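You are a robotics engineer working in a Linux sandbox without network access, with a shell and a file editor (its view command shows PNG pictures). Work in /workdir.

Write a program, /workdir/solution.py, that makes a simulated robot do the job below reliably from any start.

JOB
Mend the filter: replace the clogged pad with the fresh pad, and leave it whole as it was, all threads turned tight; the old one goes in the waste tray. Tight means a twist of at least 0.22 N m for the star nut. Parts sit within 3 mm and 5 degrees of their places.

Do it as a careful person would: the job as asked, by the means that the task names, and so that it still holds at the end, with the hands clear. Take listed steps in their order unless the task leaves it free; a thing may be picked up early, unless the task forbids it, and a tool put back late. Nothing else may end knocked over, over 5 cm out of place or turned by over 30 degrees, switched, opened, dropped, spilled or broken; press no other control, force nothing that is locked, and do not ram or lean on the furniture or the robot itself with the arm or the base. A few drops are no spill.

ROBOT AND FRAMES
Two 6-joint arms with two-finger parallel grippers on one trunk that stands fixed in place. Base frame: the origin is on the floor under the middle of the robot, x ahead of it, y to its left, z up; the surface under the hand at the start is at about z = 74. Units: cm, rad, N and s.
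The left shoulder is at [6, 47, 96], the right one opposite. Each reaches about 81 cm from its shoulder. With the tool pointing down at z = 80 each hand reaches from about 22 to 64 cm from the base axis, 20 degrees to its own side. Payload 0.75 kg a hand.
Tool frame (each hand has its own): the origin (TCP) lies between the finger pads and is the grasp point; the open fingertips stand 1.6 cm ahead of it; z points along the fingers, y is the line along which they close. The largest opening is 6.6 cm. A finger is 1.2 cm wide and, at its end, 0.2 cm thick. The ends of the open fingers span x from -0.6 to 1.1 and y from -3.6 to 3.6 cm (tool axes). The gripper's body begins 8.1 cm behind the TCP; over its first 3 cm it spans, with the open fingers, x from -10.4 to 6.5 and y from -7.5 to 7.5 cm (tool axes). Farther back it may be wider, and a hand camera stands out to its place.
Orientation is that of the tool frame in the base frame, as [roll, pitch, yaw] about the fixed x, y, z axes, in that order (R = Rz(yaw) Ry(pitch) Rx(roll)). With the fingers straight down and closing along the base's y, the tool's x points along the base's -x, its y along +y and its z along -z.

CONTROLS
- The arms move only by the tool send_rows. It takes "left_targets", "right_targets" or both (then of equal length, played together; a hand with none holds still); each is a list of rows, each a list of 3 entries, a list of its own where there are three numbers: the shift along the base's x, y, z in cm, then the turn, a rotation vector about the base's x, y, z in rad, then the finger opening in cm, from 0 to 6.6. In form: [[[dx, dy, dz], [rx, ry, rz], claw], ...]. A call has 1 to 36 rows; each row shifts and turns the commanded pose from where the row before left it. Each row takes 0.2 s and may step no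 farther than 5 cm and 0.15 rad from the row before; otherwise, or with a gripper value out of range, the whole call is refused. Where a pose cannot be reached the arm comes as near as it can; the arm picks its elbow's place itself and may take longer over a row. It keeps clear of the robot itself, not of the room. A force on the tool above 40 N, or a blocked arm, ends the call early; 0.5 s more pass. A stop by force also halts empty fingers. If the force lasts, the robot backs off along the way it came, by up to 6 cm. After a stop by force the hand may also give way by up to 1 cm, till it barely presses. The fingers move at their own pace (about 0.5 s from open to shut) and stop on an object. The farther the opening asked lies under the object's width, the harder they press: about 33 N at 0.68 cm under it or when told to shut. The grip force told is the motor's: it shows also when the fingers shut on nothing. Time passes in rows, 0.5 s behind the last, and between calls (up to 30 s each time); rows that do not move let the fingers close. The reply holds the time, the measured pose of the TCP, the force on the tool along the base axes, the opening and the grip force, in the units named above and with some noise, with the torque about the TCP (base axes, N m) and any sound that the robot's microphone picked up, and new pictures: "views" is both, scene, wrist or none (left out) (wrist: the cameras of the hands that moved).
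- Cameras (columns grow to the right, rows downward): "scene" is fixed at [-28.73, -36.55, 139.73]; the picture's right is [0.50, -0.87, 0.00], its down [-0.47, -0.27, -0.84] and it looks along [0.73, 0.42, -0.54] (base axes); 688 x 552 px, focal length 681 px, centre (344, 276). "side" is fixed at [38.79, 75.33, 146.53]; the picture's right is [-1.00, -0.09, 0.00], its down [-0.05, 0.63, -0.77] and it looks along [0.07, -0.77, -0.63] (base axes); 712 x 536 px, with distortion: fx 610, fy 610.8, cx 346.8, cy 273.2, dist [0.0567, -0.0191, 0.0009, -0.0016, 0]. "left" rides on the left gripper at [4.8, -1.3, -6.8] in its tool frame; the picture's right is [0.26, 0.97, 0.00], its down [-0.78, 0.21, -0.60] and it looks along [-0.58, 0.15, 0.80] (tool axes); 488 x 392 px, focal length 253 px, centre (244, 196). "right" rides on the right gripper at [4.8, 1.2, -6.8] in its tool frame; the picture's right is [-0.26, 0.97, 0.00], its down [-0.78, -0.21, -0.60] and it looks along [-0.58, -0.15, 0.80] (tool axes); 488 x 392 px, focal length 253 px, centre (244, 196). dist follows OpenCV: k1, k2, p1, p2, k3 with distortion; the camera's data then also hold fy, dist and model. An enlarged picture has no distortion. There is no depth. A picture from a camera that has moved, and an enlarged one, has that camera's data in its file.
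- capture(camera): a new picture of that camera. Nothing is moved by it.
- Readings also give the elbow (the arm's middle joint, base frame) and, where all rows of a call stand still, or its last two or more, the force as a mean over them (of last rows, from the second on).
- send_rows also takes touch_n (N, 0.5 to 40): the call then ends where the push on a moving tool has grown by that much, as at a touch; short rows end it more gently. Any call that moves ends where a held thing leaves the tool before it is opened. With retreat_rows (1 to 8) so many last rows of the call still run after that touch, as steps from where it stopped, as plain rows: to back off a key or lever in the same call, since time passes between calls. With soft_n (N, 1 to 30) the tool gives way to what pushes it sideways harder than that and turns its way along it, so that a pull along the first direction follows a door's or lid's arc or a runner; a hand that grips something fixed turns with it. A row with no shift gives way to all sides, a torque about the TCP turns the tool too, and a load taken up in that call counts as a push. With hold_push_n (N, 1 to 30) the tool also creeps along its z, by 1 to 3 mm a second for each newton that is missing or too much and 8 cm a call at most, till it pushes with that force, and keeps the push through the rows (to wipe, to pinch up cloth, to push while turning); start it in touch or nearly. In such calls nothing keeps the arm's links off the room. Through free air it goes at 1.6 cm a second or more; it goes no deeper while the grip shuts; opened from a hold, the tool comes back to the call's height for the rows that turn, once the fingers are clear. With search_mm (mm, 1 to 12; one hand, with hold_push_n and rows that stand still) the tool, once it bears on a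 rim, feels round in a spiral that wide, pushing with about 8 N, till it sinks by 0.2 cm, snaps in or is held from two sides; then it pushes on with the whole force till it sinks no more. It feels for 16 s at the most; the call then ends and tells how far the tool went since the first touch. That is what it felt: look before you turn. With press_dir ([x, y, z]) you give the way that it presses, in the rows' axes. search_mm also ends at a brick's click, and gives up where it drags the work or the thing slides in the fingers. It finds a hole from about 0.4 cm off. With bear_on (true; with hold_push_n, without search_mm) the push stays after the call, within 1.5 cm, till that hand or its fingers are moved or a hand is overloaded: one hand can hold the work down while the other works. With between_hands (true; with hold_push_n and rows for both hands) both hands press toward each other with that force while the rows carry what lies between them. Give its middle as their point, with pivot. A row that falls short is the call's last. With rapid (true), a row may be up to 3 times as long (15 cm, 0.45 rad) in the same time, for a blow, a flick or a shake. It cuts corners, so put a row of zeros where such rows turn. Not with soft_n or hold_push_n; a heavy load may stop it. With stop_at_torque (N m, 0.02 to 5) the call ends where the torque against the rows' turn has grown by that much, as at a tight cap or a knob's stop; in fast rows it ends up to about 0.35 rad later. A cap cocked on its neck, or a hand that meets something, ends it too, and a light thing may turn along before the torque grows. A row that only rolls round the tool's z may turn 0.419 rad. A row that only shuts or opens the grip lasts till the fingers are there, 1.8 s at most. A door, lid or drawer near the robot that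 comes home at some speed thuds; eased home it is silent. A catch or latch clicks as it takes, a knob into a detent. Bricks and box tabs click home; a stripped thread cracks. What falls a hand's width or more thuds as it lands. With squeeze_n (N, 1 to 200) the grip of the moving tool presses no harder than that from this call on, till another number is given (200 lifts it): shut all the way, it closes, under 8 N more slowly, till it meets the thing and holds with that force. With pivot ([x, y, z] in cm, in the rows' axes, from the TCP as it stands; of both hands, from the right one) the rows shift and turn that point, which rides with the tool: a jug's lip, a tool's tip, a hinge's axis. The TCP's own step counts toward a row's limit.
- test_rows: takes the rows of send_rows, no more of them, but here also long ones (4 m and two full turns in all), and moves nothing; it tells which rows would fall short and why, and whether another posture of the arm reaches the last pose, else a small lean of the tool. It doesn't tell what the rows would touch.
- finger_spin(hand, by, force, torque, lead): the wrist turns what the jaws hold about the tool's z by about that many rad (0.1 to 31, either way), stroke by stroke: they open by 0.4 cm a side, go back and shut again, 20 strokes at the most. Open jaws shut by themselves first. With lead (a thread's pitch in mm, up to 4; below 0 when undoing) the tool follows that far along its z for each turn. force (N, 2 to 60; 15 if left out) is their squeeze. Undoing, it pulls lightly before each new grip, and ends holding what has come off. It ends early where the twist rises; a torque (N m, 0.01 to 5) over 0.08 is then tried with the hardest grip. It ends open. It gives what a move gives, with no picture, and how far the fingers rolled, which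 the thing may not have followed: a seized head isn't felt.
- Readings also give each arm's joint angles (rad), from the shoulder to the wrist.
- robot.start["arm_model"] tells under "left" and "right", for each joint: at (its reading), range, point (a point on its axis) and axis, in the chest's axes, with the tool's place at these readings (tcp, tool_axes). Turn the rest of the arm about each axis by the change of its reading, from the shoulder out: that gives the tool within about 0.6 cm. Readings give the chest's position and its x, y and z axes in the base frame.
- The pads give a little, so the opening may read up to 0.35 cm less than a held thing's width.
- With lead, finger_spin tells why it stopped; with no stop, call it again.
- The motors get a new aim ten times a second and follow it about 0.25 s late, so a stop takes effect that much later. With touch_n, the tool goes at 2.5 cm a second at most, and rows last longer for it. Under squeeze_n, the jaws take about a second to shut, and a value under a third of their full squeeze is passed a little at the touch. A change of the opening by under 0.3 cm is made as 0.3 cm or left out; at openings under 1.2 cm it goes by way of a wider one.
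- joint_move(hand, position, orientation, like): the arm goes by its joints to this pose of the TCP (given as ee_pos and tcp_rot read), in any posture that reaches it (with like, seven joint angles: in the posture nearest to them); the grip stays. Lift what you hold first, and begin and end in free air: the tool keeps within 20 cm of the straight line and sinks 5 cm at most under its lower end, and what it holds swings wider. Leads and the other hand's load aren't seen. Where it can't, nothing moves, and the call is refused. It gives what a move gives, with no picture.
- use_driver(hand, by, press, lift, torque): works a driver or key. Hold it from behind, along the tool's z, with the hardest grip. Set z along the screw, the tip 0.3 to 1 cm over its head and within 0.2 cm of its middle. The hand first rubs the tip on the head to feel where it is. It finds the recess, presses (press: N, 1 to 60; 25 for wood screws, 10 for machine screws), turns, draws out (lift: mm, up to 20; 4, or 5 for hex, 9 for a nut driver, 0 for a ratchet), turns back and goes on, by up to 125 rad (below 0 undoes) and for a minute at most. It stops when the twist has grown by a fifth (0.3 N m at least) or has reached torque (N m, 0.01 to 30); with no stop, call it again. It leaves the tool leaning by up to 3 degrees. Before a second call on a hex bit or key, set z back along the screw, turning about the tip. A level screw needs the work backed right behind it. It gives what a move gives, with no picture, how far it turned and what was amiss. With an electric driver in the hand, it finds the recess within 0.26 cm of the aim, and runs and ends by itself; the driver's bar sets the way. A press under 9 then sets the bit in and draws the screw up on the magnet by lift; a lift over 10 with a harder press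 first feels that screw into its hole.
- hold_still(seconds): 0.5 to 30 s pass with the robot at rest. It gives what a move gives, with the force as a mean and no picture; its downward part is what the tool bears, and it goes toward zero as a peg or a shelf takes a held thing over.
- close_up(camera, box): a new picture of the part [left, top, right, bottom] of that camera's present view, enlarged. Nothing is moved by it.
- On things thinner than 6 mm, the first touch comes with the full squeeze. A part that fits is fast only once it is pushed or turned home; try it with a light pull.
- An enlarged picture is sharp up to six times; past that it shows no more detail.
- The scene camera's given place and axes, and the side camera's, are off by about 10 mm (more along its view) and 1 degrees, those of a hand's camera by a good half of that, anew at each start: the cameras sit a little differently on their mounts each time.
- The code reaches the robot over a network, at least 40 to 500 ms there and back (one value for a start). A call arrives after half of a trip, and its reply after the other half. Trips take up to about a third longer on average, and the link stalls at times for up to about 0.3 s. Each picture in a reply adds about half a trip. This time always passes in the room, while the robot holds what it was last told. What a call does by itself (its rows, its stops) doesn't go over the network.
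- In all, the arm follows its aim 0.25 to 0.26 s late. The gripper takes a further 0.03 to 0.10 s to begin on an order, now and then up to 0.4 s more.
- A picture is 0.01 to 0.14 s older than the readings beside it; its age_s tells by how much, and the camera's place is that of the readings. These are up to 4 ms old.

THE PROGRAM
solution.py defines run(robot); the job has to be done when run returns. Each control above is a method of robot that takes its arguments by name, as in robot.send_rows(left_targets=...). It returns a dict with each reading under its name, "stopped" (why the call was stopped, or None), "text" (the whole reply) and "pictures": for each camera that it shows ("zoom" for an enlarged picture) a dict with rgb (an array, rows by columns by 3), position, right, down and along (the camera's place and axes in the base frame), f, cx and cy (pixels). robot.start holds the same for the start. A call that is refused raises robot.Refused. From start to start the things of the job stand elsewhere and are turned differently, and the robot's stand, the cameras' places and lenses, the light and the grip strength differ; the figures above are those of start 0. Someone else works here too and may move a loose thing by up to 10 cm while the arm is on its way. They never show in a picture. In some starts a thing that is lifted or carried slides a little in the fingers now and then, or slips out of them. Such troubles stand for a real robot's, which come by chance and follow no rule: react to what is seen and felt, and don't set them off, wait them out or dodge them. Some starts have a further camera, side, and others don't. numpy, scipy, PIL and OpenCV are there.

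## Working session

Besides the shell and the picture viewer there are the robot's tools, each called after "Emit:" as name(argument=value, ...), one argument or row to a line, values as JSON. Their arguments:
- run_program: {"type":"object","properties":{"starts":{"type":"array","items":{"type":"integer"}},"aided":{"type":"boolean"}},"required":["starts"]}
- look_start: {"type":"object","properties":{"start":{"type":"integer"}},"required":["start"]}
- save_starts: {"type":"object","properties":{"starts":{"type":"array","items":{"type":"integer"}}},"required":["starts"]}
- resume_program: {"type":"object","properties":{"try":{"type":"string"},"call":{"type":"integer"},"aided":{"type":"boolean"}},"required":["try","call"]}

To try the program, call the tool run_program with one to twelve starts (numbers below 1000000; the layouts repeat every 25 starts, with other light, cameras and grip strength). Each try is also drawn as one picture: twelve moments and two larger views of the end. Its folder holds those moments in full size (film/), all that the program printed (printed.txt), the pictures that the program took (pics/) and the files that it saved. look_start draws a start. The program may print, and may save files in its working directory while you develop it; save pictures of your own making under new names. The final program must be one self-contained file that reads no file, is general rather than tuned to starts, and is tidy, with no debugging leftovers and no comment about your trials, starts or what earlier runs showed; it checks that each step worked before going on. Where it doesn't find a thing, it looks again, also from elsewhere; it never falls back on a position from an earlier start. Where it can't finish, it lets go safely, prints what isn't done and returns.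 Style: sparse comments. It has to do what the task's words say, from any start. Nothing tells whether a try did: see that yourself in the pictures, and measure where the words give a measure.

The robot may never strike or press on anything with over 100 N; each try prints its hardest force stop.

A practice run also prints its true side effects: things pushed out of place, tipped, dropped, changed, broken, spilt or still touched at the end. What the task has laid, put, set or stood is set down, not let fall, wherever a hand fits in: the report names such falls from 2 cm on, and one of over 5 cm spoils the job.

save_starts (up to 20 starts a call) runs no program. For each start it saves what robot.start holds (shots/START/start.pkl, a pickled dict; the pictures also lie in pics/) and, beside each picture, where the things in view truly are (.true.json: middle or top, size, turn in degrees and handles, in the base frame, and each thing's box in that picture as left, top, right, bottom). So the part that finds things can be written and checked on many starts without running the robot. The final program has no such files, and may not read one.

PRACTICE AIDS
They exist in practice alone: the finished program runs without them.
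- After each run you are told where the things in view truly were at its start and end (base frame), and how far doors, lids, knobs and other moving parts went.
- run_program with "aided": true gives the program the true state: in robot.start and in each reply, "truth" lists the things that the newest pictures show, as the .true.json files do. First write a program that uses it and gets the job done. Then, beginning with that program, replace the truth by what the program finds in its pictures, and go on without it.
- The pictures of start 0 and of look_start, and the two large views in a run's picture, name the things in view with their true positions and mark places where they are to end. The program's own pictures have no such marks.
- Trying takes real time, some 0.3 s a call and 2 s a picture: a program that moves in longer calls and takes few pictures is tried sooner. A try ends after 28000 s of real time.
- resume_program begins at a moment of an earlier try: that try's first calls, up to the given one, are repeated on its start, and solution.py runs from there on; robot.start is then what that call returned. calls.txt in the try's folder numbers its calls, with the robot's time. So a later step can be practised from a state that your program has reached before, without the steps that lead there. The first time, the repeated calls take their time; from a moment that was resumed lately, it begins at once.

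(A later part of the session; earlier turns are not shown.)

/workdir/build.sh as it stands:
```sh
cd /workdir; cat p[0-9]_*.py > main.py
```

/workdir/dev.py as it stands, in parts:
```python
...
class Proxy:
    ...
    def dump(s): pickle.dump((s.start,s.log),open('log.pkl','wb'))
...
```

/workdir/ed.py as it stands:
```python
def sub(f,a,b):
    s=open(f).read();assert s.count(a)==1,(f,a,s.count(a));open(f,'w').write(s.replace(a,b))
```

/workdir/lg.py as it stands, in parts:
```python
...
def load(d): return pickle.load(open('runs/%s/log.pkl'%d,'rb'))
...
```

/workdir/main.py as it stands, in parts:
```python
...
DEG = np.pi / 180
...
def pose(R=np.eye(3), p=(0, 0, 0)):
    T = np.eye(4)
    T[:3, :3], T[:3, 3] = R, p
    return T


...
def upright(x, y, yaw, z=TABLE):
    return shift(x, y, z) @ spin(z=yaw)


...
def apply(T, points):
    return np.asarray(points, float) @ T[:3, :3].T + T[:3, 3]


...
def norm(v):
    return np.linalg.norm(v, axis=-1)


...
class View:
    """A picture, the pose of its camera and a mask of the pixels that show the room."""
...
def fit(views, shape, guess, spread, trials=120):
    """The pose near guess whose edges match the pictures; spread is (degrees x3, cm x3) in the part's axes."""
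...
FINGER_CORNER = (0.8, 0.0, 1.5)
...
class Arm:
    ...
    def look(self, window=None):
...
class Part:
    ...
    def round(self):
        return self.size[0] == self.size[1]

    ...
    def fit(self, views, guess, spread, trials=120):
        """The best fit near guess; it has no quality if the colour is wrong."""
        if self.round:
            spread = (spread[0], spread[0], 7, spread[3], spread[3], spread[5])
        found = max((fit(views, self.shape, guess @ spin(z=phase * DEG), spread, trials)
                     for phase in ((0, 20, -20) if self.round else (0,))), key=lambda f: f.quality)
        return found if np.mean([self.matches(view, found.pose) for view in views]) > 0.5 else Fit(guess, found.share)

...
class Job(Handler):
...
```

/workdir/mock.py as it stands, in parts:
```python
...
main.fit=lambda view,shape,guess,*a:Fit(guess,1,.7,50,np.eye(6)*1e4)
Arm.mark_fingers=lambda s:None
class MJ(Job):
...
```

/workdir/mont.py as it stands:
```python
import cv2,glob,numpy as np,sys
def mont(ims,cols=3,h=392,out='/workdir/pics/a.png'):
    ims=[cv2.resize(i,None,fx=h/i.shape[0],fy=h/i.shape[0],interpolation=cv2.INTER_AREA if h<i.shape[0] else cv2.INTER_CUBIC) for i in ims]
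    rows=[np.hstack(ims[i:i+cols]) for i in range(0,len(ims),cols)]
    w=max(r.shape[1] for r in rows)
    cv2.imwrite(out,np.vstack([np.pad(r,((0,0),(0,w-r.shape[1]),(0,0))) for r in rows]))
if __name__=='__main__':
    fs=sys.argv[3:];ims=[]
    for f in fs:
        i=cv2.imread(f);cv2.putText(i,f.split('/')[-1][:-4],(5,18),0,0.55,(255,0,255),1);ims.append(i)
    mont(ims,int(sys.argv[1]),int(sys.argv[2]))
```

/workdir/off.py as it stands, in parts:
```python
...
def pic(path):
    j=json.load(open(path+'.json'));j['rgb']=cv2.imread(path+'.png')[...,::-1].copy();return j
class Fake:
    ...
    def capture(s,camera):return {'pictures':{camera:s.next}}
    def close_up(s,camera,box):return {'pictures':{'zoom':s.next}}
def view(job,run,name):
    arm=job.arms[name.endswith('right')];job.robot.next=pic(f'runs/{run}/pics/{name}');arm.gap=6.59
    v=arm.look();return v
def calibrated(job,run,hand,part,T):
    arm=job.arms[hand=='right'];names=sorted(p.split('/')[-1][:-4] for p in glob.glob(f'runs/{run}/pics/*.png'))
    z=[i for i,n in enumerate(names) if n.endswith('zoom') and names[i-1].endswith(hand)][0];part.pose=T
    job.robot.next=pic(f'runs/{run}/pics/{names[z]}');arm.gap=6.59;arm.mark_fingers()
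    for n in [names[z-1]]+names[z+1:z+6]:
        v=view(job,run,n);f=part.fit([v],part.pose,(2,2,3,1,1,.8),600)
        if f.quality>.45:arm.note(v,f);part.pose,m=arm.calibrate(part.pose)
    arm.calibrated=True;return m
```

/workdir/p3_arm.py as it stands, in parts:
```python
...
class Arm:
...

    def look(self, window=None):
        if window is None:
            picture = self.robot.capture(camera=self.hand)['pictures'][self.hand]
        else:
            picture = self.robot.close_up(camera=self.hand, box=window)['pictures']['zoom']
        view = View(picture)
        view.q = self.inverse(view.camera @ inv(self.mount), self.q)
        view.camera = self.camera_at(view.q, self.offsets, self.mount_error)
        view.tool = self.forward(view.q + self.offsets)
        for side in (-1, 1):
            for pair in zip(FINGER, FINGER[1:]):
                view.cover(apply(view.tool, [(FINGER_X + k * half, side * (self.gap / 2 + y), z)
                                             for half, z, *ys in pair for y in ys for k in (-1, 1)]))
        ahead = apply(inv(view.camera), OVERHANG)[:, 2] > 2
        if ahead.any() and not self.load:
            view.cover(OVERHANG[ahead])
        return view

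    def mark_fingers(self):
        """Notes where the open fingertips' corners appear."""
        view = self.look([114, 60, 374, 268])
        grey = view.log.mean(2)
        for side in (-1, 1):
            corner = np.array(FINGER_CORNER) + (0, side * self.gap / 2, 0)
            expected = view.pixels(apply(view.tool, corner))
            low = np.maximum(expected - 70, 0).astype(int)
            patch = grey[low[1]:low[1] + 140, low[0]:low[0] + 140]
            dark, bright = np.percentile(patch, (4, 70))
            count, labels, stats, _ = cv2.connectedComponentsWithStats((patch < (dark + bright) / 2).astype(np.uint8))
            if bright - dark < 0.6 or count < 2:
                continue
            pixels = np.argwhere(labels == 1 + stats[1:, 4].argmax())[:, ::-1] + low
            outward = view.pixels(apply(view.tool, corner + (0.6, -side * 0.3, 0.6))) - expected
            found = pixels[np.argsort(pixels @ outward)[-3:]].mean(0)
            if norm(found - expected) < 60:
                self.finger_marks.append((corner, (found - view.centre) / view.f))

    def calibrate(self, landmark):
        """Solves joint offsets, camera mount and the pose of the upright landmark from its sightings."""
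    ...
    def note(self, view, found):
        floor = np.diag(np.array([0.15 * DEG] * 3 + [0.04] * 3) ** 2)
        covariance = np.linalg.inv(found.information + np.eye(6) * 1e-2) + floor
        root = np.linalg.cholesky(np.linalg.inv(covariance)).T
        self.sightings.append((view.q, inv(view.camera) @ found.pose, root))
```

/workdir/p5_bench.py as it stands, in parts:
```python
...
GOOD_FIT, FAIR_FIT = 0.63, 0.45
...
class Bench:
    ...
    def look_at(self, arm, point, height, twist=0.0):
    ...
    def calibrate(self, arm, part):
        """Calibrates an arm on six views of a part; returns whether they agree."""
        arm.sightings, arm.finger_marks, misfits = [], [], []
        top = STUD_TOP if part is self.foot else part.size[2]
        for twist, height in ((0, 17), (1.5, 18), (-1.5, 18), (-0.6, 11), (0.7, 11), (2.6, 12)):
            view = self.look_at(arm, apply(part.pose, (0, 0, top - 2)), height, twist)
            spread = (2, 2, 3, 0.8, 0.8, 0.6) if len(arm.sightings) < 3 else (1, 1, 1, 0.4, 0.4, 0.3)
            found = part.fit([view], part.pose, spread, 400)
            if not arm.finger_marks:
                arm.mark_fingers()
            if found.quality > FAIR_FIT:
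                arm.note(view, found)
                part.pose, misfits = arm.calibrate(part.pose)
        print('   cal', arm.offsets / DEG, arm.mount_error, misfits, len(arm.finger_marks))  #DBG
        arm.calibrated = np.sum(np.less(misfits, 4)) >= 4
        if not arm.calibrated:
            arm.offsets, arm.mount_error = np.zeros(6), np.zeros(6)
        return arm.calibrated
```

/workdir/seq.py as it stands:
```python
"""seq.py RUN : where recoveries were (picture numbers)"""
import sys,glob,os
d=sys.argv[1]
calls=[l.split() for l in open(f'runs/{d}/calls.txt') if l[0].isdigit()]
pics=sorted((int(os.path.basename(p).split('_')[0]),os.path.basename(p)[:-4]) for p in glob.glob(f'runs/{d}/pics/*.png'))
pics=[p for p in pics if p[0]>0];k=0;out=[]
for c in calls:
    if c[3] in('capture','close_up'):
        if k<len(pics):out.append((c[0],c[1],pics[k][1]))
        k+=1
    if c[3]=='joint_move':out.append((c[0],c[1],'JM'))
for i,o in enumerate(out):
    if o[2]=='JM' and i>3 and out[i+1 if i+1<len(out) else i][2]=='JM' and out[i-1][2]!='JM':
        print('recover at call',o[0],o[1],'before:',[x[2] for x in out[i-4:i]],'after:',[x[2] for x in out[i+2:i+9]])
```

View /workdir/pics/a.png

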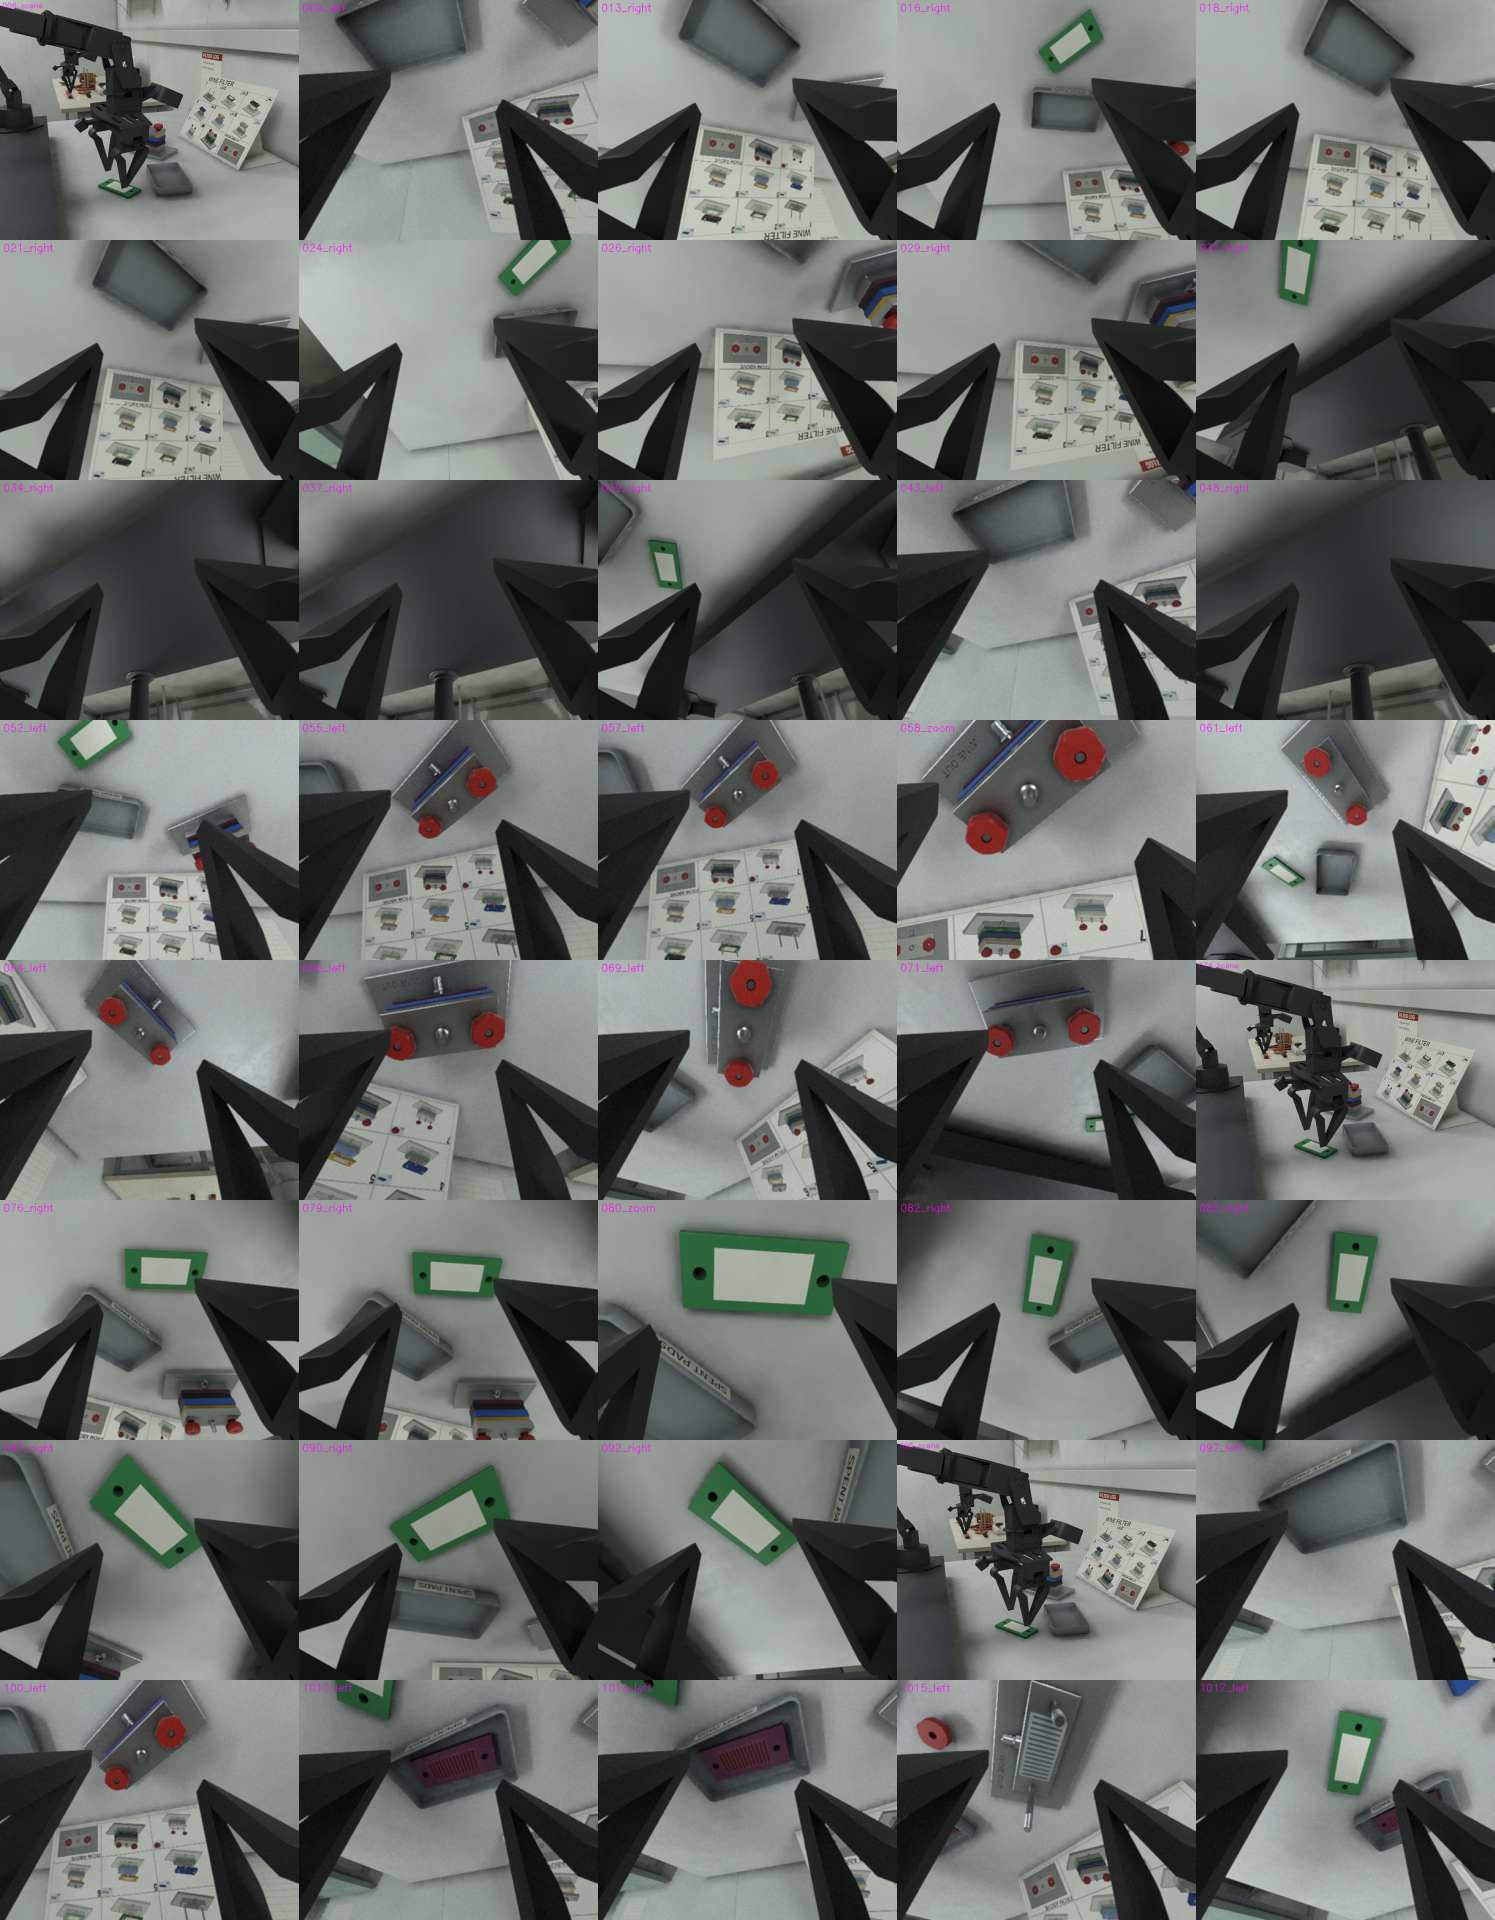

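```bash
cd /workdir && cat > t21.py <<'EOF'
from off import *
np.set_printoptions(precision=2,suppress=True,linewidth=200)
run='027_start91'
st=pickle.load(open('shots/16/start.pkl','rb'))
st['pictures']={h:pic(f'runs/{run}/pics/000_{h}') for h in('left','right')}
j=json.load(open(f'runs/{run}/pics/000_right.json'));print(j, st['right_ee_pos'],st['right_tcp_rot'])
job=Job(Fake(st))
m=calibrated(job,run,'right',job.fresh,upright(36.4,-2.5,-56*DEG))
a=job.arms[1];print(m,a.offsets/DEG,a.mount_error,job.fresh.pose[:3,3])
z=pic(f'runs/{run}/pics/080_zoom');im=z['rgb'][...,::-1].copy()
for c,ray in a.finger_marks:
    p=ray*z['f']+[z['cx']-.5,z['cy']-.5];cv2.circle(im,tuple(p.round().astype(int)),4,(0,0,255),1);print(p)
cv2.imwrite('pics/a.png',cv2.resize(im,None,fx=2,fy=2))
EOF
python3 t21.py; ls shots | tr '\n' ' '
```

```text
{'position': [23.98, 3.51, 107.4], 'right': [0.2489, 0.9682, -0.0226], 'down': [0.7835, -0.1877, 0.5923], 'along': [0.5693, -0.1651, -0.8054], 'f': 252.8, 'cx': 244.0, 'cy': 196.0, 'age_s': 0.021} [35.09, -2.24, 100.49] [-3.122, -0.014, -3.135]
[ 3.48  3.19 13.24  4.62  3.89] [ -0.    -7.16  11.72  -2.31   1.62 -24.81] [0.   0.01 0.   1.8  0.67 0.21] [33.74 -8.03 74.01]
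0 1 10 11 12 13 14 15 16 17 18 19 2 20 21 22 23 24 3 4 5 6 7 8 9 
```

View /workdir/pics/a.png

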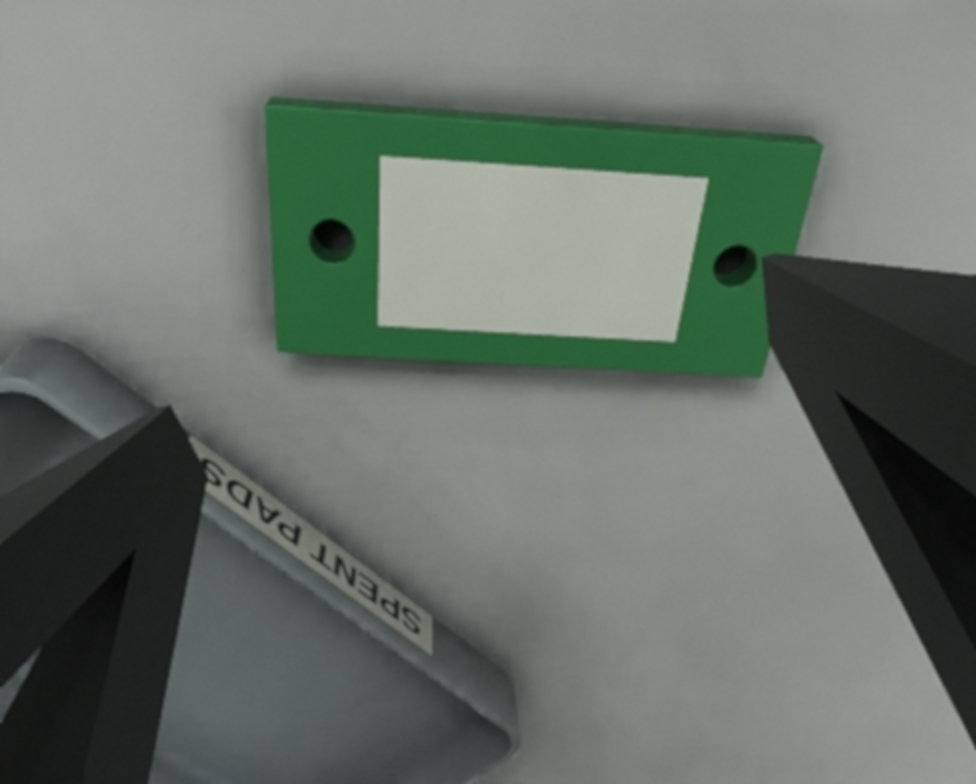

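Emit:
save_starts(
  starts=[91,99],
)

```text
shots/91: start.pkl, pics/000_scene.true.json, pics/000_right.true.json, pics/000_left.true.json, pics/000_side.true.json
shots/99: start.pkl, pics/000_scene.true.json, pics/000_right.true.json, pics/000_left.true.json, pics/000_side.true.json
```

```bash
cd /workdir && sed -i "s#shots/16/#shots/91/#" t21.py && python3 t21.py
```

```text
{'position': [23.98, 3.51, 107.4], 'right': [0.2489, 0.9682, -0.0226], 'down': [0.7835, -0.1877, 0.5923], 'along': [0.5693, -0.1651, -0.8054], 'f': 252.8, 'cx': 244.0, 'cy': 196.0, 'age_s': 0.021} [28.61, 2.17, 100.48] [-3.121, -0.01, -3.133]
[0.62 0.47 0.98 0.48 0.58 0.7 ] [ 0.    0.68  0.26  2.48  0.8  -0.83] [ 0.01  0.   -0.    0.22  0.9  -1.74] [35.34 -2.22 74.04]
[ 42.   178.33]
```

```bash
cd /workdir; for s in 99 81 82 88; do echo == $s; python3 seq.py 027_start$s | cut -c1-150; done
```

```text
== 99
recover at call 449 636.6 before: ['394_right', '396_right', '438_right', '490_right'] after: ['540_left', '542_left', 'JM', 'JM', '604_right', 'JM', 
recover at call 506 679.5 before: ['JM', 'JM', '540_left', '542_left'] after: ['604_right', 'JM', '612_right', '653_left', '655_left', '665_left', '67
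recover at call 686 873.3 before: ['713_left', '719_left', '721_left', '723_left'] after: ['JM', '750_left', '752_left', '754_left', '756_left', '758_
recover at call 1115 1630.9 before: ['1153_left', '1163_left', '1170_left', '1172_left'] after: ['1182_left', '1184_left', '1186_left', '1191_left', '
recover at call 1220 1807.3 before: ['JM', '1269_left', '1271_left', '1275_left'] after: []
== 81
recover at call 551 852.8 before: ['576_left', '581_left', '587_left', '595_left'] after: ['JM', '612_left', '615_left', '617_left', '643_left', '645_
recover at call 737 1106.2 before: ['762_left', '770_left', '772_left', '774_left'] after: ['JM', '804_left', '806_left', '808_left', '811_left', '813
recover at call 1026 1646.6 before: ['JM', '1073_left', '1075_left', '1079_left'] after: []
== 82
recover at call 470 670.0 before: ['492_left', '497_left', '499_left', '501_left'] after: ['JM', '529_left', '531_left', '533_left', '536_left', '538_
recover at call 541 818.0 before: ['566_left', '572_left', '574_left', '576_left'] after: ['JM', '602_left', '605_left', '607_left', '609_left', '611_
recover at call 761 1247.1 before: ['JM', '813_left', '815_left', '817_left'] after: ['823_left', '825_left', '827_left', '829_left', '831_left', '833
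recover at call 908 1521.0 before: ['JM', '954_left', '956_left', '962_left'] after: []
== 88
recover at call 539 650.9 before: ['551_left', '553_left', '555_left', '565_left'] after: ['JM', '595_left', '597_left', '599_left', '601_left', '604_
recover at call 609 775.0 before: ['633_left', '639_left', '641_left', '643_left'] after: ['JM', '668_left', '670_left', '672_left', '674_left', '677_
recover at call 632 825.8 before: ['672_left', '674_left', '677_left', '679_left'] after: ['685_left', '687_left', '689_left', '691_left', '693_left',
recover at call 777 1036.5 before: ['800_left', '807_left', '809_left', '811_left'] after: ['JM', '841_left', '843_left', '846_left', '851_left', '853
recover at call 1069 1556.0 before: ['JM', '1111_left', '1113_left', '1117_left'] after: []
```

View /workdir/runs/027_start99/film.png

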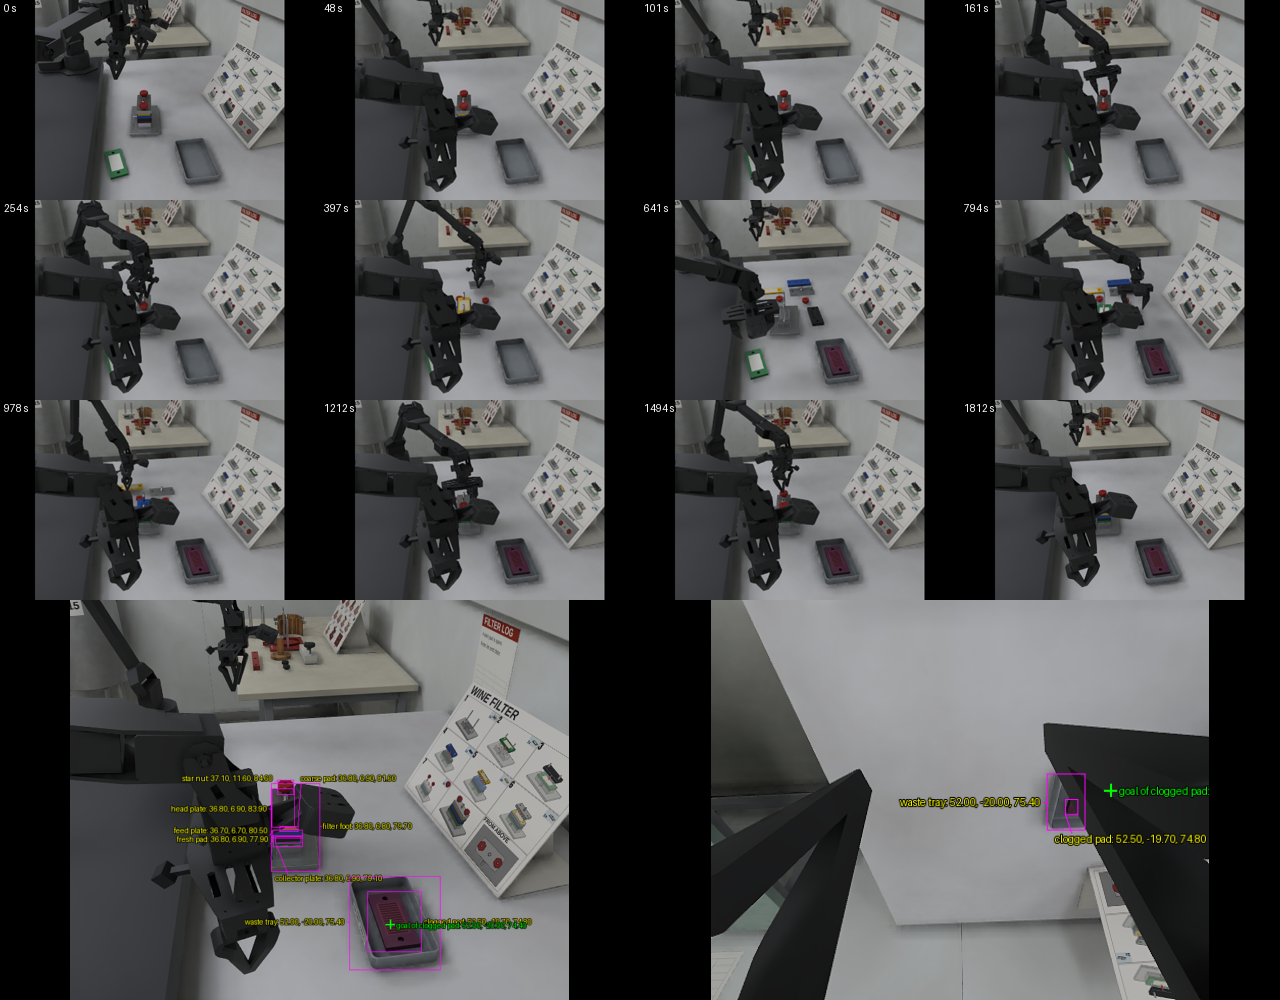

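```bash
cd /workdir && cat > t22.py <<'EOF'
from off import *
np.set_printoptions(precision=1,suppress=True,linewidth=200)
job=Job(Fake(pickle.load(open('shots/0/start.pkl','rb'))))
def marks(arm,view,R):
    grey=view.log.mean(2);out=[]
    for side in (-1, 1):
        corner = np.array(FINGER_CORNER) + (0, side * arm.gap / 2, 0)
        expected = view.pixels(apply(view.tool, corner))
        low = np.maximum(expected - R, 0).astype(int)
        patch = grey[low[1]:low[1] + 2*R, low[0]:low[0] + 2*R]
        dark, bright = np.percentile(patch, (4, 70))
        count, labels, stats, _ = cv2.connectedComponentsWithStats((patch < (dark + bright) / 2).astype(np.uint8))
        if bright - dark < 0.6 or count < 2: out.append([np.nan]*2);continue
        pixels = np.argwhere(labels == 1 + stats[1:, 4].argmax())[:, ::-1] + low
        outward = view.pixels(apply(view.tool, corner + (0.6, -side * 0.3, 0.6))) - expected
        found = pixels[np.argsort(pixels @ outward)[-3 if R>50 else -2:]].mean(0)
        out.append((found-expected)/view.f*1000)
    return np.array(out)
D=[]
for run in sorted(glob.glob('runs/02[47]_*')):
    run=run[5:];names=sorted((p.split('/')[-1][:-4] for p in glob.glob(f'runs/{run}/pics/*.png')),key=lambda n:int(n.split('_')[0]))
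    for z in [i for i,n in enumerate(names) if n.endswith('zoom') and not names[i-2].endswith('zoom')]:
        hand=names[z-1].split('_')[1];arm=job.arms[hand=='right'];arm.gap=6.59
        job.robot.next=pic(f'runs/{run}/pics/{names[z]}');mz=marks(arm,arm.look([0]),70)
        M=np.array([marks(arm,view(job,run,n),37) for n in [names[z-1]]+[n for n in names[z+1:z+9] if n.endswith(hand)][:5]])
        s=''
        for k in(0,1):
            m=M[:,k];agree=norm(m[:,None]-m)<7;b=agree.sum(1).argmax();c=m[agree[b]].mean(0)
            s+='  n%d %s zoom-c %s%s'%(agree[b].sum(),c,mz[k]-c,' <<<' if not norm(mz[k]-c)<10 else '');D.append(np.r_[hand=='right',k,mz[k]-c])
        if '<' in s or 'n2' in s or 'n1' in s or 'n3' in s:print(run,hand[0],s)
D=np.array(D);print(len(D))
for h in(0,1):
    for k in(0,1):
        d=D[(D[:,0]==h)&(D[:,1]==k),2:];d=d[norm(d)<10];print(h,k,d.mean(0),d.std(0))
EOF
python3 t22.py
```

```text
024_start52 r   n4 [ 11.8 -34.9] zoom-c [ 2.2 -2.6]  n2 [ 62.7 -57.1] zoom-c [nan nan] <<<
024_start56 l   n3 [-14.8  54.7] zoom-c [ 157.5 -196.9] <<<  n6 [-73.9  35.6] zoom-c [-0.  -3.7]
024_start60 l   n3 [ 0.4 23.7] zoom-c [ 133.2 -111.9] <<<  n5 [-55.7  11.9] zoom-c [-1.4 -3.1]
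024_start66 l   n3 [112.4  44.2] zoom-c [ 31.7 -83.1] <<<  n5 [21. 23.] zoom-c [-0.1 -3.7]
024_start66 r   n4 [-11.9 -10.2] zoom-c [-1.5 -4.2]  n3 [-61.5  -5.4] zoom-c [-86.8 -33.7] <<<
024_start67 r   n2 [-71.2  84.8] zoom-c [ 3.1 -1.5]  n2 [-27.3  78.3] zoom-c [-3.8 -0.1]
024_start74 r   n3 [ 67.2 -60.3] zoom-c [ 1.6 -2.5]  n3 [ 28.1 -66.7] zoom-c [nan nan] <<<
027_start76 r   n5 [ 3.9 53.1] zoom-c [-2.5 -4.2]  n1 [-145.9 -149.1] zoom-c [-2.4  1.8]
027_start77 r   n3 [-58.1   6.3] zoom-c [ 2.5 -1.7]  n2 [-33.2   3.2] zoom-c [nan nan] <<<
027_start81 l   n3 [ 138.8 -146.4] zoom-c [ 5.3 -0.8]  n5 [-2.7 39.6] zoom-c [-1.7 -2.7]
027_start84 l   n5 [-64.5   5.9] zoom-c [ 208.6 -153.1] <<<  n6 [-2.  26.1] zoom-c [-0.9 -3.3]
027_start84 r   n3 [-81.8  41.3] zoom-c [ 3.1 -2.9]  n2 [-72.8  28.9] zoom-c [ 4.5 -1.9]
027_start88 l   n3 [15.5 63.3] zoom-c [ 128.6 -144.4] <<<  n5 [-22.5  55.4] zoom-c [-0.9 -2.4]
027_start89 r   n6 [ 19.7 -46.1] zoom-c [-1.5 -4.1]  n4 [ -3.5 -40.3] zoom-c [-144.8  -29. ] <<<
027_start91 r   n5 [11.8 -6.2] zoom-c [-42.1 -24.3] <<<  n2 [-43.1  -1.8] zoom-c [-105.2 -137.1] <<<
027_start92 l   n3 [ 0.4 47.5] zoom-c [ 141.7 -106.8] <<<  n5 [ 9.2 47.5] zoom-c [-3.  -0.1]
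027_start99 l   n4 [101.7 -62.3] zoom-c [nan nan] <<<  n6 [ 92.2 -51.7] zoom-c [ 0.3 -4.9]
027_start99 r   n5 [-41.2 -15.7] zoom-c [ 0.4 -2.9]  n3 [-11.4 -27.1] zoom-c [nan nan] <<<
96
0 0 [ 3.4 -1.1] [1.3 0.9]
0 1 [-0.7 -3.1] [1.1 1.2]
1 0 [ 0.9 -2.6] [1.6 1. ]
1 1 [-2.  -0.9] [2.2 1.5]
```

```bash
cd /workdir && cat > t23.py <<'EOF'
from off import *
import os
np.set_printoptions(precision=1,suppress=True,linewidth=200)
job=Job(Fake(pickle.load(open('shots/0/start.pkl','rb'))))
def marks(arm,view,R,grey,k=2,w=.5):
    out=[]
    for side in (-1, 1):
        corner = np.array(FINGER_CORNER) + (0, side * arm.gap / 2, 0)
        expected = view.pixels(apply(view.tool, corner))
        low = np.maximum(expected - R, 0).astype(int)
        patch = grey[low[1]:low[1] + 2*R, low[0]:low[0] + 2*R]
        dark, bright = np.percentile(patch, (4, 70))
        count, labels, stats, _ = cv2.connectedComponentsWithStats((patch < dark*(1-w) + bright*w).astype(np.uint8))
        if bright - dark < 0.6 or count < 2: out.append([np.nan]*2);continue
        pixels = np.argwhere(labels == 1 + stats[1:, 4].argmax())[:, ::-1] + low
        outward = view.pixels(apply(view.tool, corner + (0.6, -side * 0.3, 0.6))) - expected
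        found = pixels[np.argsort(pixels @ outward)[-k:]].mean(0)
        out.append((found-expected)/view.f*1000)
    return np.array(out)
R=[];tiles=[]
for run in sorted(glob.glob('runs/02[47]_*')+glob.glob('runs/01[689]_*')):
    run=run[5:];names=sorted((p.split('/')[-1][:-4] for p in glob.glob(f'runs/{run}/pics/*.png')),key=lambda n:int(n.split('_')[0]))
    for z in [i for i,n in enumerate(names) if n.endswith('zoom') and not names[i-2].endswith('zoom')]:
        hand=names[z-1].split('_')[1];arm=job.arms[hand=='right'];arm.gap=6.59
        job.robot.next=pic(f'runs/{run}/pics/{names[z]}');vz=arm.look([0]);mz=marks(arm,vz,70,vz.log.mean(2),3)
        V=[view(job,run,n) for n in [names[z-1]]+[n for n in names[z+1:z+9] if n.endswith(hand)][:5]]
        G=np.array([v.log.max(2) for v in V]);S=np.sort(G,0)
        ims=dict(mean=G.mean(0),mx=S[-1],m2=S[-2],top3=S[-3:].mean(0))
        R.append((run,hand,mz,{(k,w):marks(arm,V[0],42,g,2,w) for k,g in ims.items() for w in(.5,.6,.7)}))
        tiles.append((run,hand,S[-3:].mean(0)[60:268,114:374].copy()))
pickle.dump((R,tiles),open('/tmp/marks.pkl','wb'))
for key in R[0][3]:
    M=np.array([r[3][key] for r in R]);Z=np.array([r[2] for r in R]);ref=np.nanmedian(np.array([list(r[3].values()) for r in R]),1)
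    d=norm(M-ref);dz=(Z-M)[norm(Z-M)<12]
    print(key,len(d)*2,'bad',(~(d<10)).sum(),'nan',np.isnan(d).sum(),'agree zoom',len(dz),dz.mean(0),dz.std(0))
EOF
python3 t23.py 2>&1 | grep -v Warn
```

```text
  M=np.array([r[3][key] for r in R]);Z=np.array([r[2] for r in R]);ref=np.nanmedian(np.array([list(r[3].values()) for r in R]),1)
('mean', 0.5) 236 bad 5 nan 5 agree zoom 193 [ 0.  -2.1] [2.6 1.5]
('mean', 0.6) 236 bad 5 nan 5 agree zoom 193 [-0.  -1.1] [2.4 1.4]
('mean', 0.7) 236 bad 7 nan 5 agree zoom 192 [ 0.3 -0.3] [1.9 1.3]
('mx', 0.5) 236 bad 1 nan 1 agree zoom 193 [-0.1 -2. ] [2.4 1.4]
('mx', 0.6) 236 bad 1 nan 1 agree zoom 193 [ 0.1 -1.1] [2.4 1.3]
('mx', 0.7) 236 bad 1 nan 1 agree zoom 193 [ 0.2 -0.2] [2.  1.3]
('m2', 0.5) 236 bad 1 nan 1 agree zoom 193 [ 0. -2.] [2.6 1.5]
('m2', 0.6) 236 bad 3 nan 1 agree zoom 193 [ 0.1 -1. ] [2.4 1.3]
('m2', 0.7) 236 bad 3 nan 1 agree zoom 193 [ 0.3 -0.3] [1.9 1.3]
('top3', 0.5) 236 bad 1 nan 1 agree zoom 193 [-0.1 -2.1] [2.6 1.5]
('top3', 0.6) 236 bad 1 nan 1 agree zoom 193 [-0.  -1.1] [2.4 1.3]
('top3', 0.7) 236 bad 1 nan 1 agree zoom 193 [ 0.3 -0.4] [1.9 1.2]
```

```bash
cd /workdir && cat > t24.py <<'EOF'
import pickle,numpy as np,cv2
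from mont import mont
R,T=pickle.load(open('/tmp/marks.pkl','rb'))
np.set_printoptions(precision=0,suppress=True,linewidth=200)
M=np.array([r[3]['mx',.7] for r in R]);n=np.linalg.norm(M,axis=2)
print(np.nanpercentile(n,[50,90,99,100]))
order=np.argsort(-np.nan_to_num(n,nan=999).max(1))[:8]
ims=[]
for i in order:
    print(R[i][:2],M[i].ravel());g=T[i][2];g=np.clip(np.exp(g)-20,0,255).astype(np.uint8);ims.append(cv2.cvtColor(g,cv2.COLOR_GRAY2BGR))
mont(ims,4,260)
EOF
python3 t24.py
```

```text
[ 50.  91. 122. 134.]
('016_start5', 'left') [ nan  nan -82.  71.]
('018_start48', 'right') [ -20.  -93.   48. -125.]
('018_start27', 'right') [-123.  -14. -114.  -28.]
('024_start60', 'right') [ -79.  -71.   50. -112.]
('027_start99', 'left') [103. -65.  92. -55.]
('027_start76', 'right') [ -0.  49. 119.  19.]
('024_start66', 'left') [113.  42.  21.  20.]
('018_start42', 'right') [-111.  -16.   48.  -60.]
```

View /workdir/pics/a.png

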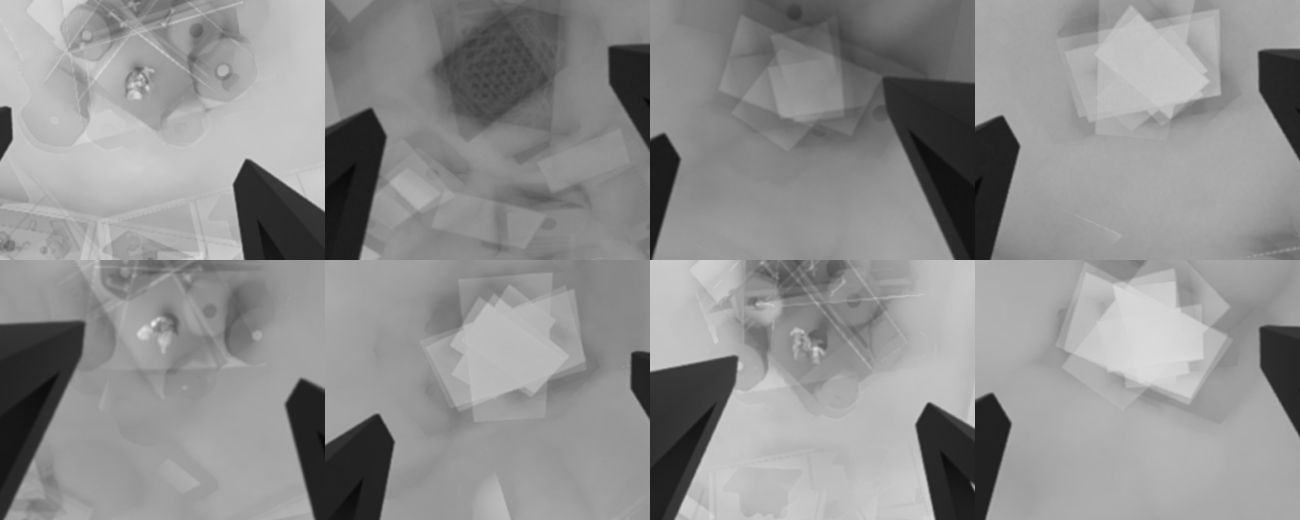

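```bash
cd /workdir && cat > /tmp/e2.py <<'EOF'
import sys; sys.path.insert(0,'/workdir')
from ed import sub
sub('p3_arm.py', '''    def look(self, window=None):
        if window is None:
            picture = self.robot.capture(camera=self.hand)['pictures'][self.hand]
        else:
            picture = self.robot.close_up(camera=self.hand, box=window)['pictures']['zoom']
        view = View(picture)
''', '''    def look(self):
        view = View(self.robot.capture(camera=self.hand)['pictures'][self.hand])
''')
sub('p3_arm.py', '''    def mark_fingers(self):
        """Notes where the open fingertips' corners appear."""
        view = self.look([114, 60, 374, 268])
        grey = view.log.mean(2)
        for side in (-1, 1):
            corner = np.array(FINGER_CORNER) + (0, side * self.gap / 2, 0)
            expected = view.pixels(apply(view.tool, corner))
            low = np.maximum(expected - 70, 0).astype(int)
            patch = grey[low[1]:low[1] + 140, low[0]:low[0] + 140]
            dark, bright = np.percentile(patch, (4, 70))
            count, labels, stats, _ = cv2.connectedComponentsWithStats((patch < (dark + bright) / 2).astype(np.uint8))
''', '''    def mark_fingers(self, views):
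        """Notes where the open fingertips' corners appear: the fingers alone are dark in all the pictures."""
        view, grey, self.finger_marks = views[0], np.max([view.log.max(2) for view in views], 0), []
        for side in (-1, 1):
            corner = np.array(FINGER_CORNER) + (0, side * self.gap / 2, 0)
            expected = view.pixels(apply(view.tool, corner))
            low = np.maximum(expected - 52, 0).astype(int)
            patch = grey[low[1]:low[1] + 104, low[0]:low[0] + 104]
            dark, bright = np.percentile(patch, (1, 70))
            count, labels, stats, _ = cv2.connectedComponentsWithStats(np.uint8(patch < 0.3 * dark + 0.7 * bright))
''')
sub('p3_arm.py', '''[-3:]].mean(0)
            if norm(found - expected) < 60:''', '''[-2:]].mean(0)
            if norm(found - expected) < 48:''')
sub('p5_bench.py', '''        arm.sightings, arm.finger_marks, misfits = [], [], []
''', '''        arm.sightings, arm.finger_marks, views, misfits = [], [], [], []
''')
sub('p5_bench.py', '''            if not arm.finger_marks:
                arm.mark_fingers()
''', '''            views.append(view)
            if len(views) > 3:
                arm.mark_fingers(views)
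''')
sub('off.py', '''    job.robot.next=pic(f'runs/{run}/pics/{names[z]}');arm.gap=6.59;arm.mark_fingers()
''', '''    arm.gap=6.59;vs=[]
''')
sub('off.py', '''600)
''', '''600);vs.append(v)
        if len(vs)>3:arm.mark_fingers(vs)
''')
sub('mock.py','Arm.mark_fingers=lambda s:None','Arm.mark_fingers=lambda s,v:None')
EOF
python3 /tmp/e2.py; sh build.sh; sed -i '/^z=pic/,$d' t21.py; echo "print(a.finger_marks)" >> t21.py; python3 t21.py
cat > t25.py <<'EOF'
from off import *
job=Job(Fake(pickle.load(open('shots/0/start.pkl','rb'))))
R,_=pickle.load(open('/tmp/marks.pkl','rb'));i=0;D=[]
for run in sorted(glob.glob('runs/02[47]_*')+glob.glob('runs/01[689]_*')):
    run=run[5:];names=sorted((p.split('/')[-1][:-4] for p in glob.glob(f'runs/{run}/pics/*.png')),key=lambda n:int(n.split('_')[0]))
    for z in [i for i,n in enumerate(names) if n.endswith('zoom') and not names[i-2].endswith('zoom')]:
        hand=names[z-1].split('_')[1];arm=job.arms[hand=='right'];arm.gap=6.59
        V=[view(job,run,n) for n in [names[z-1]]+[n for n in names[z+1:z+9] if n.endswith(hand)][:5]]
        for n in(4,5,6):
            arm.mark_fingers(V[:n]);v=V[0]
            m=np.array([(ray-(v.pixels(apply(v.tool,c))-v.centre)/v.f)*1000 for c,ray in arm.finger_marks])
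            ref=R[i][3]['mx',.5]
            if len(m)<2 or not norm(m-ref).max()<9:print(run,hand,n,m.round().ravel(),ref.round().ravel())
            elif n==6:D+=list(R[i][2]-m)
        i+=1
D=np.array(D);D=D[norm(D)<12];print(i,D.mean(0),D.std(0))
EOF
python3 t25.py
```

```text
{'position': [23.98, 3.51, 107.4], 'right': [0.2489, 0.9682, -0.0226], 'down': [0.7835, -0.1877, 0.5923], 'along': [0.5693, -0.1651, -0.8054], 'f': 252.8, 'cx': 244.0, 'cy': 196.0, 'age_s': 0.021} [28.61, 2.17, 100.48] [-3.121, -0.01, -3.133]
[0.68 0.27 0.44 0.69 0.76 0.41] [ 0.   -0.63  0.61  2.36  0.89 -0.55] [ 0.01  0.    0.    0.17  0.2  -0.84] [35.5  -2.1  73.96]
[(array([ 0.8 , -3.29,  1.5 ]), array([-0.34, -0.11])), (array([0.8 , 3.29, 1.5 ]), array([ 0.29, -0.27]))]
016_start19 right 4 [ 32.  -6.  89. -38.] [ 32.  -6.  64. -17.]
016_start5 left 4 [-132.   77.  -82.   71.] [ nan  nan -82.  75.]
016_start5 left 5 [-132.   77.  -82.   71.] [ nan  nan -82.  75.]
016_start5 left 6 [-132.   77.  -82.   71.] [ nan  nan -82.  75.]
019_start19 right 4 [  32.   -6.  131. -119.] [ 32.  -6.  64. -17.]
027_start84 right 4 [-83.  37.] [-79.  41. -69.  27.]
027_start84 right 5 [-83.  37.] [-79.  41. -69.  27.]
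118 [ 0.1  -0.45] [2.14 1.28]
```

```bash
cd /workdir && cat > /tmp/e3.py <<'EOF'
import sys; sys.path.insert(0,'/workdir')
from ed import sub
sub('p5_bench.py', '''        arm.sightings, arm.finger_marks, views, misfits = [], [], [], []
''', '''        arm.sightings, arm.finger_marks, views = [], [], []
''')
sub('p5_bench.py', '''            view = self.look_at(arm, apply(part.pose, (0, 0, top - 2)), height, twist)
''', '''            views.append(self.look_at(arm, apply(part.pose, (0, 0, top - 2)), height, twist))
''')
sub('p5_bench.py', '''            found = part.fit([view], part.pose, spread, 400)
            views.append(view)
            if len(views) > 3:
                arm.mark_fingers(views)
            if found.quality > FAIR_FIT:
                arm.note(view, found)
                part.pose, misfits = arm.calibrate(part.pose)
''', '''            found = part.fit(views[-1:], part.pose, spread, 400)
            if found.quality > FAIR_FIT:
                arm.note(views[-1], found)
                part.pose, _ = arm.calibrate(part.pose)
        arm.mark_fingers(views)
        part.pose, misfits = arm.calibrate(part.pose)
''')
sub('p3_arm.py','''        view, grey, self.finger_marks = views[0], np.max([view.log.max(2) for view in views], 0), []
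''','''        view, grey = views[0], np.max([view.log.max(2) for view in views], 0)
''')
sub('off.py','''        if len(vs)>3:arm.mark_fingers(vs)
''','')
sub('off.py','''    arm.calibrated=True;''','''    arm.mark_fingers(vs);part.pose,m=arm.calibrate(part.pose)
    arm.calibrated=True;''')
EOF
python3 /tmp/e3.py; sh build.sh; cat >> t21.py <<'EOF'
print(a.calibrate(job.fresh.pose)[1],a.offsets/DEG,a.mount_error)
b=job.arms[0];print(b.calibrate(job.fresh.pose))
EOF
python3 t21.py | tail -n +2; sed -n 448,471p runs/027_start82/calls.txt | tr '\n' ';'; echo;  sed -n 518,542p runs/027_start82/calls.txt | tr '\n' ';'; echo; sed -n 516,540p runs/027_start88/calls.txt | tr '\n' ';'
```

```text
[0.68 0.27 0.44 0.69 0.76 0.43] [-0.   -0.63  0.61  2.36  0.89 -0.57] [ 0.01  0.    0.    0.17  0.2  -0.84] [35.49 -2.1  73.96]
[(array([ 0.8 , -3.29,  1.5 ]), array([-0.34, -0.11])), (array([0.8 , 3.29, 1.5 ]), array([ 0.29, -0.27]))]
[0.68 0.27 0.44 0.69 0.76 0.43] [ 0.   -0.63  0.61  2.36  0.89 -0.57] [ 0.01  0.    0.    0.17  0.2  -0.84]
(array([[ 0.58,  0.82,  0.  , 35.49],
       [-0.82,  0.58,  0.  , -2.1 ],
       [ 0.  ,  0.  ,  1.  , 74.  ],
       [ 0.  ,  0.  ,  0.  ,  1.  ]]), array([], dtype=float64))
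448 633.0 s send_rows;449 634.3 s send_rows;450 635.2 s send_rows;451 636.9 s send_rows;452 637.1 s capture;453 643.1 s send_rows;454 643.4 s capture;455 644.8 s send_rows;456 645.0 s capture;457 646.6 s send_rows;458 648.0 s send_rows;459 649.9 s send_rows;460 652.0 s send_rows;461 654.0 s send_rows;462 655.9 s send_rows;463 657.8 s send_rows;464 659.7 s send_rows;465 661.6 s send_rows;466 663.5 s send_rows;467 665.5 s send_rows;468 667.4 s send_rows;469 669.1 s send_rows;470 670.0 s joint_move;471 678.2 s send_rows;
518 779.3 s send_rows;519 781.3 s send_rows;520 782.6 s send_rows;521 783.5 s send_rows;522 785.3 s send_rows;523 785.5 s capture;524 791.2 s send_rows;525 791.4 s capture;526 792.8 s send_rows;527 793.0 s capture;528 794.6 s send_rows;529 795.9 s send_rows;530 797.8 s send_rows;531 800.0 s send_rows;532 801.9 s send_rows;533 803.8 s send_rows;534 805.7 s send_rows;535 807.6 s send_rows;536 809.6 s send_rows;537 811.5 s send_rows;538 813.4 s send_rows;539 815.3 s send_rows;540 817.1 s send_rows;541 818.0 s joint_move;542 823.8 s send_rows;
516 617.5 s send_rows;517 618.7 s send_rows;518 619.9 s send_rows;519 621.7 s send_rows;520 622.9 s send_rows;521 622.9 s capture;522 624.6 s send_rows;523 625.8 s send_rows;524 626.9 s send_rows;525 628.1 s send_rows;526 629.3 s send_rows;527 630.5 s send_rows;528 632.3 s send_rows;529 634.2 s send_rows;530 636.0 s send_rows;531 637.8 s send_rows;532 639.6 s send_rows;533 641.4 s send_rows;534 643.1 s send_rows;535 644.9 s send_rows;536 646.7 s send_rows;537 648.5 s send_rows;538 650.1 s send_rows;539 650.9 s joint_move;540 656.8 s send_rows;
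```

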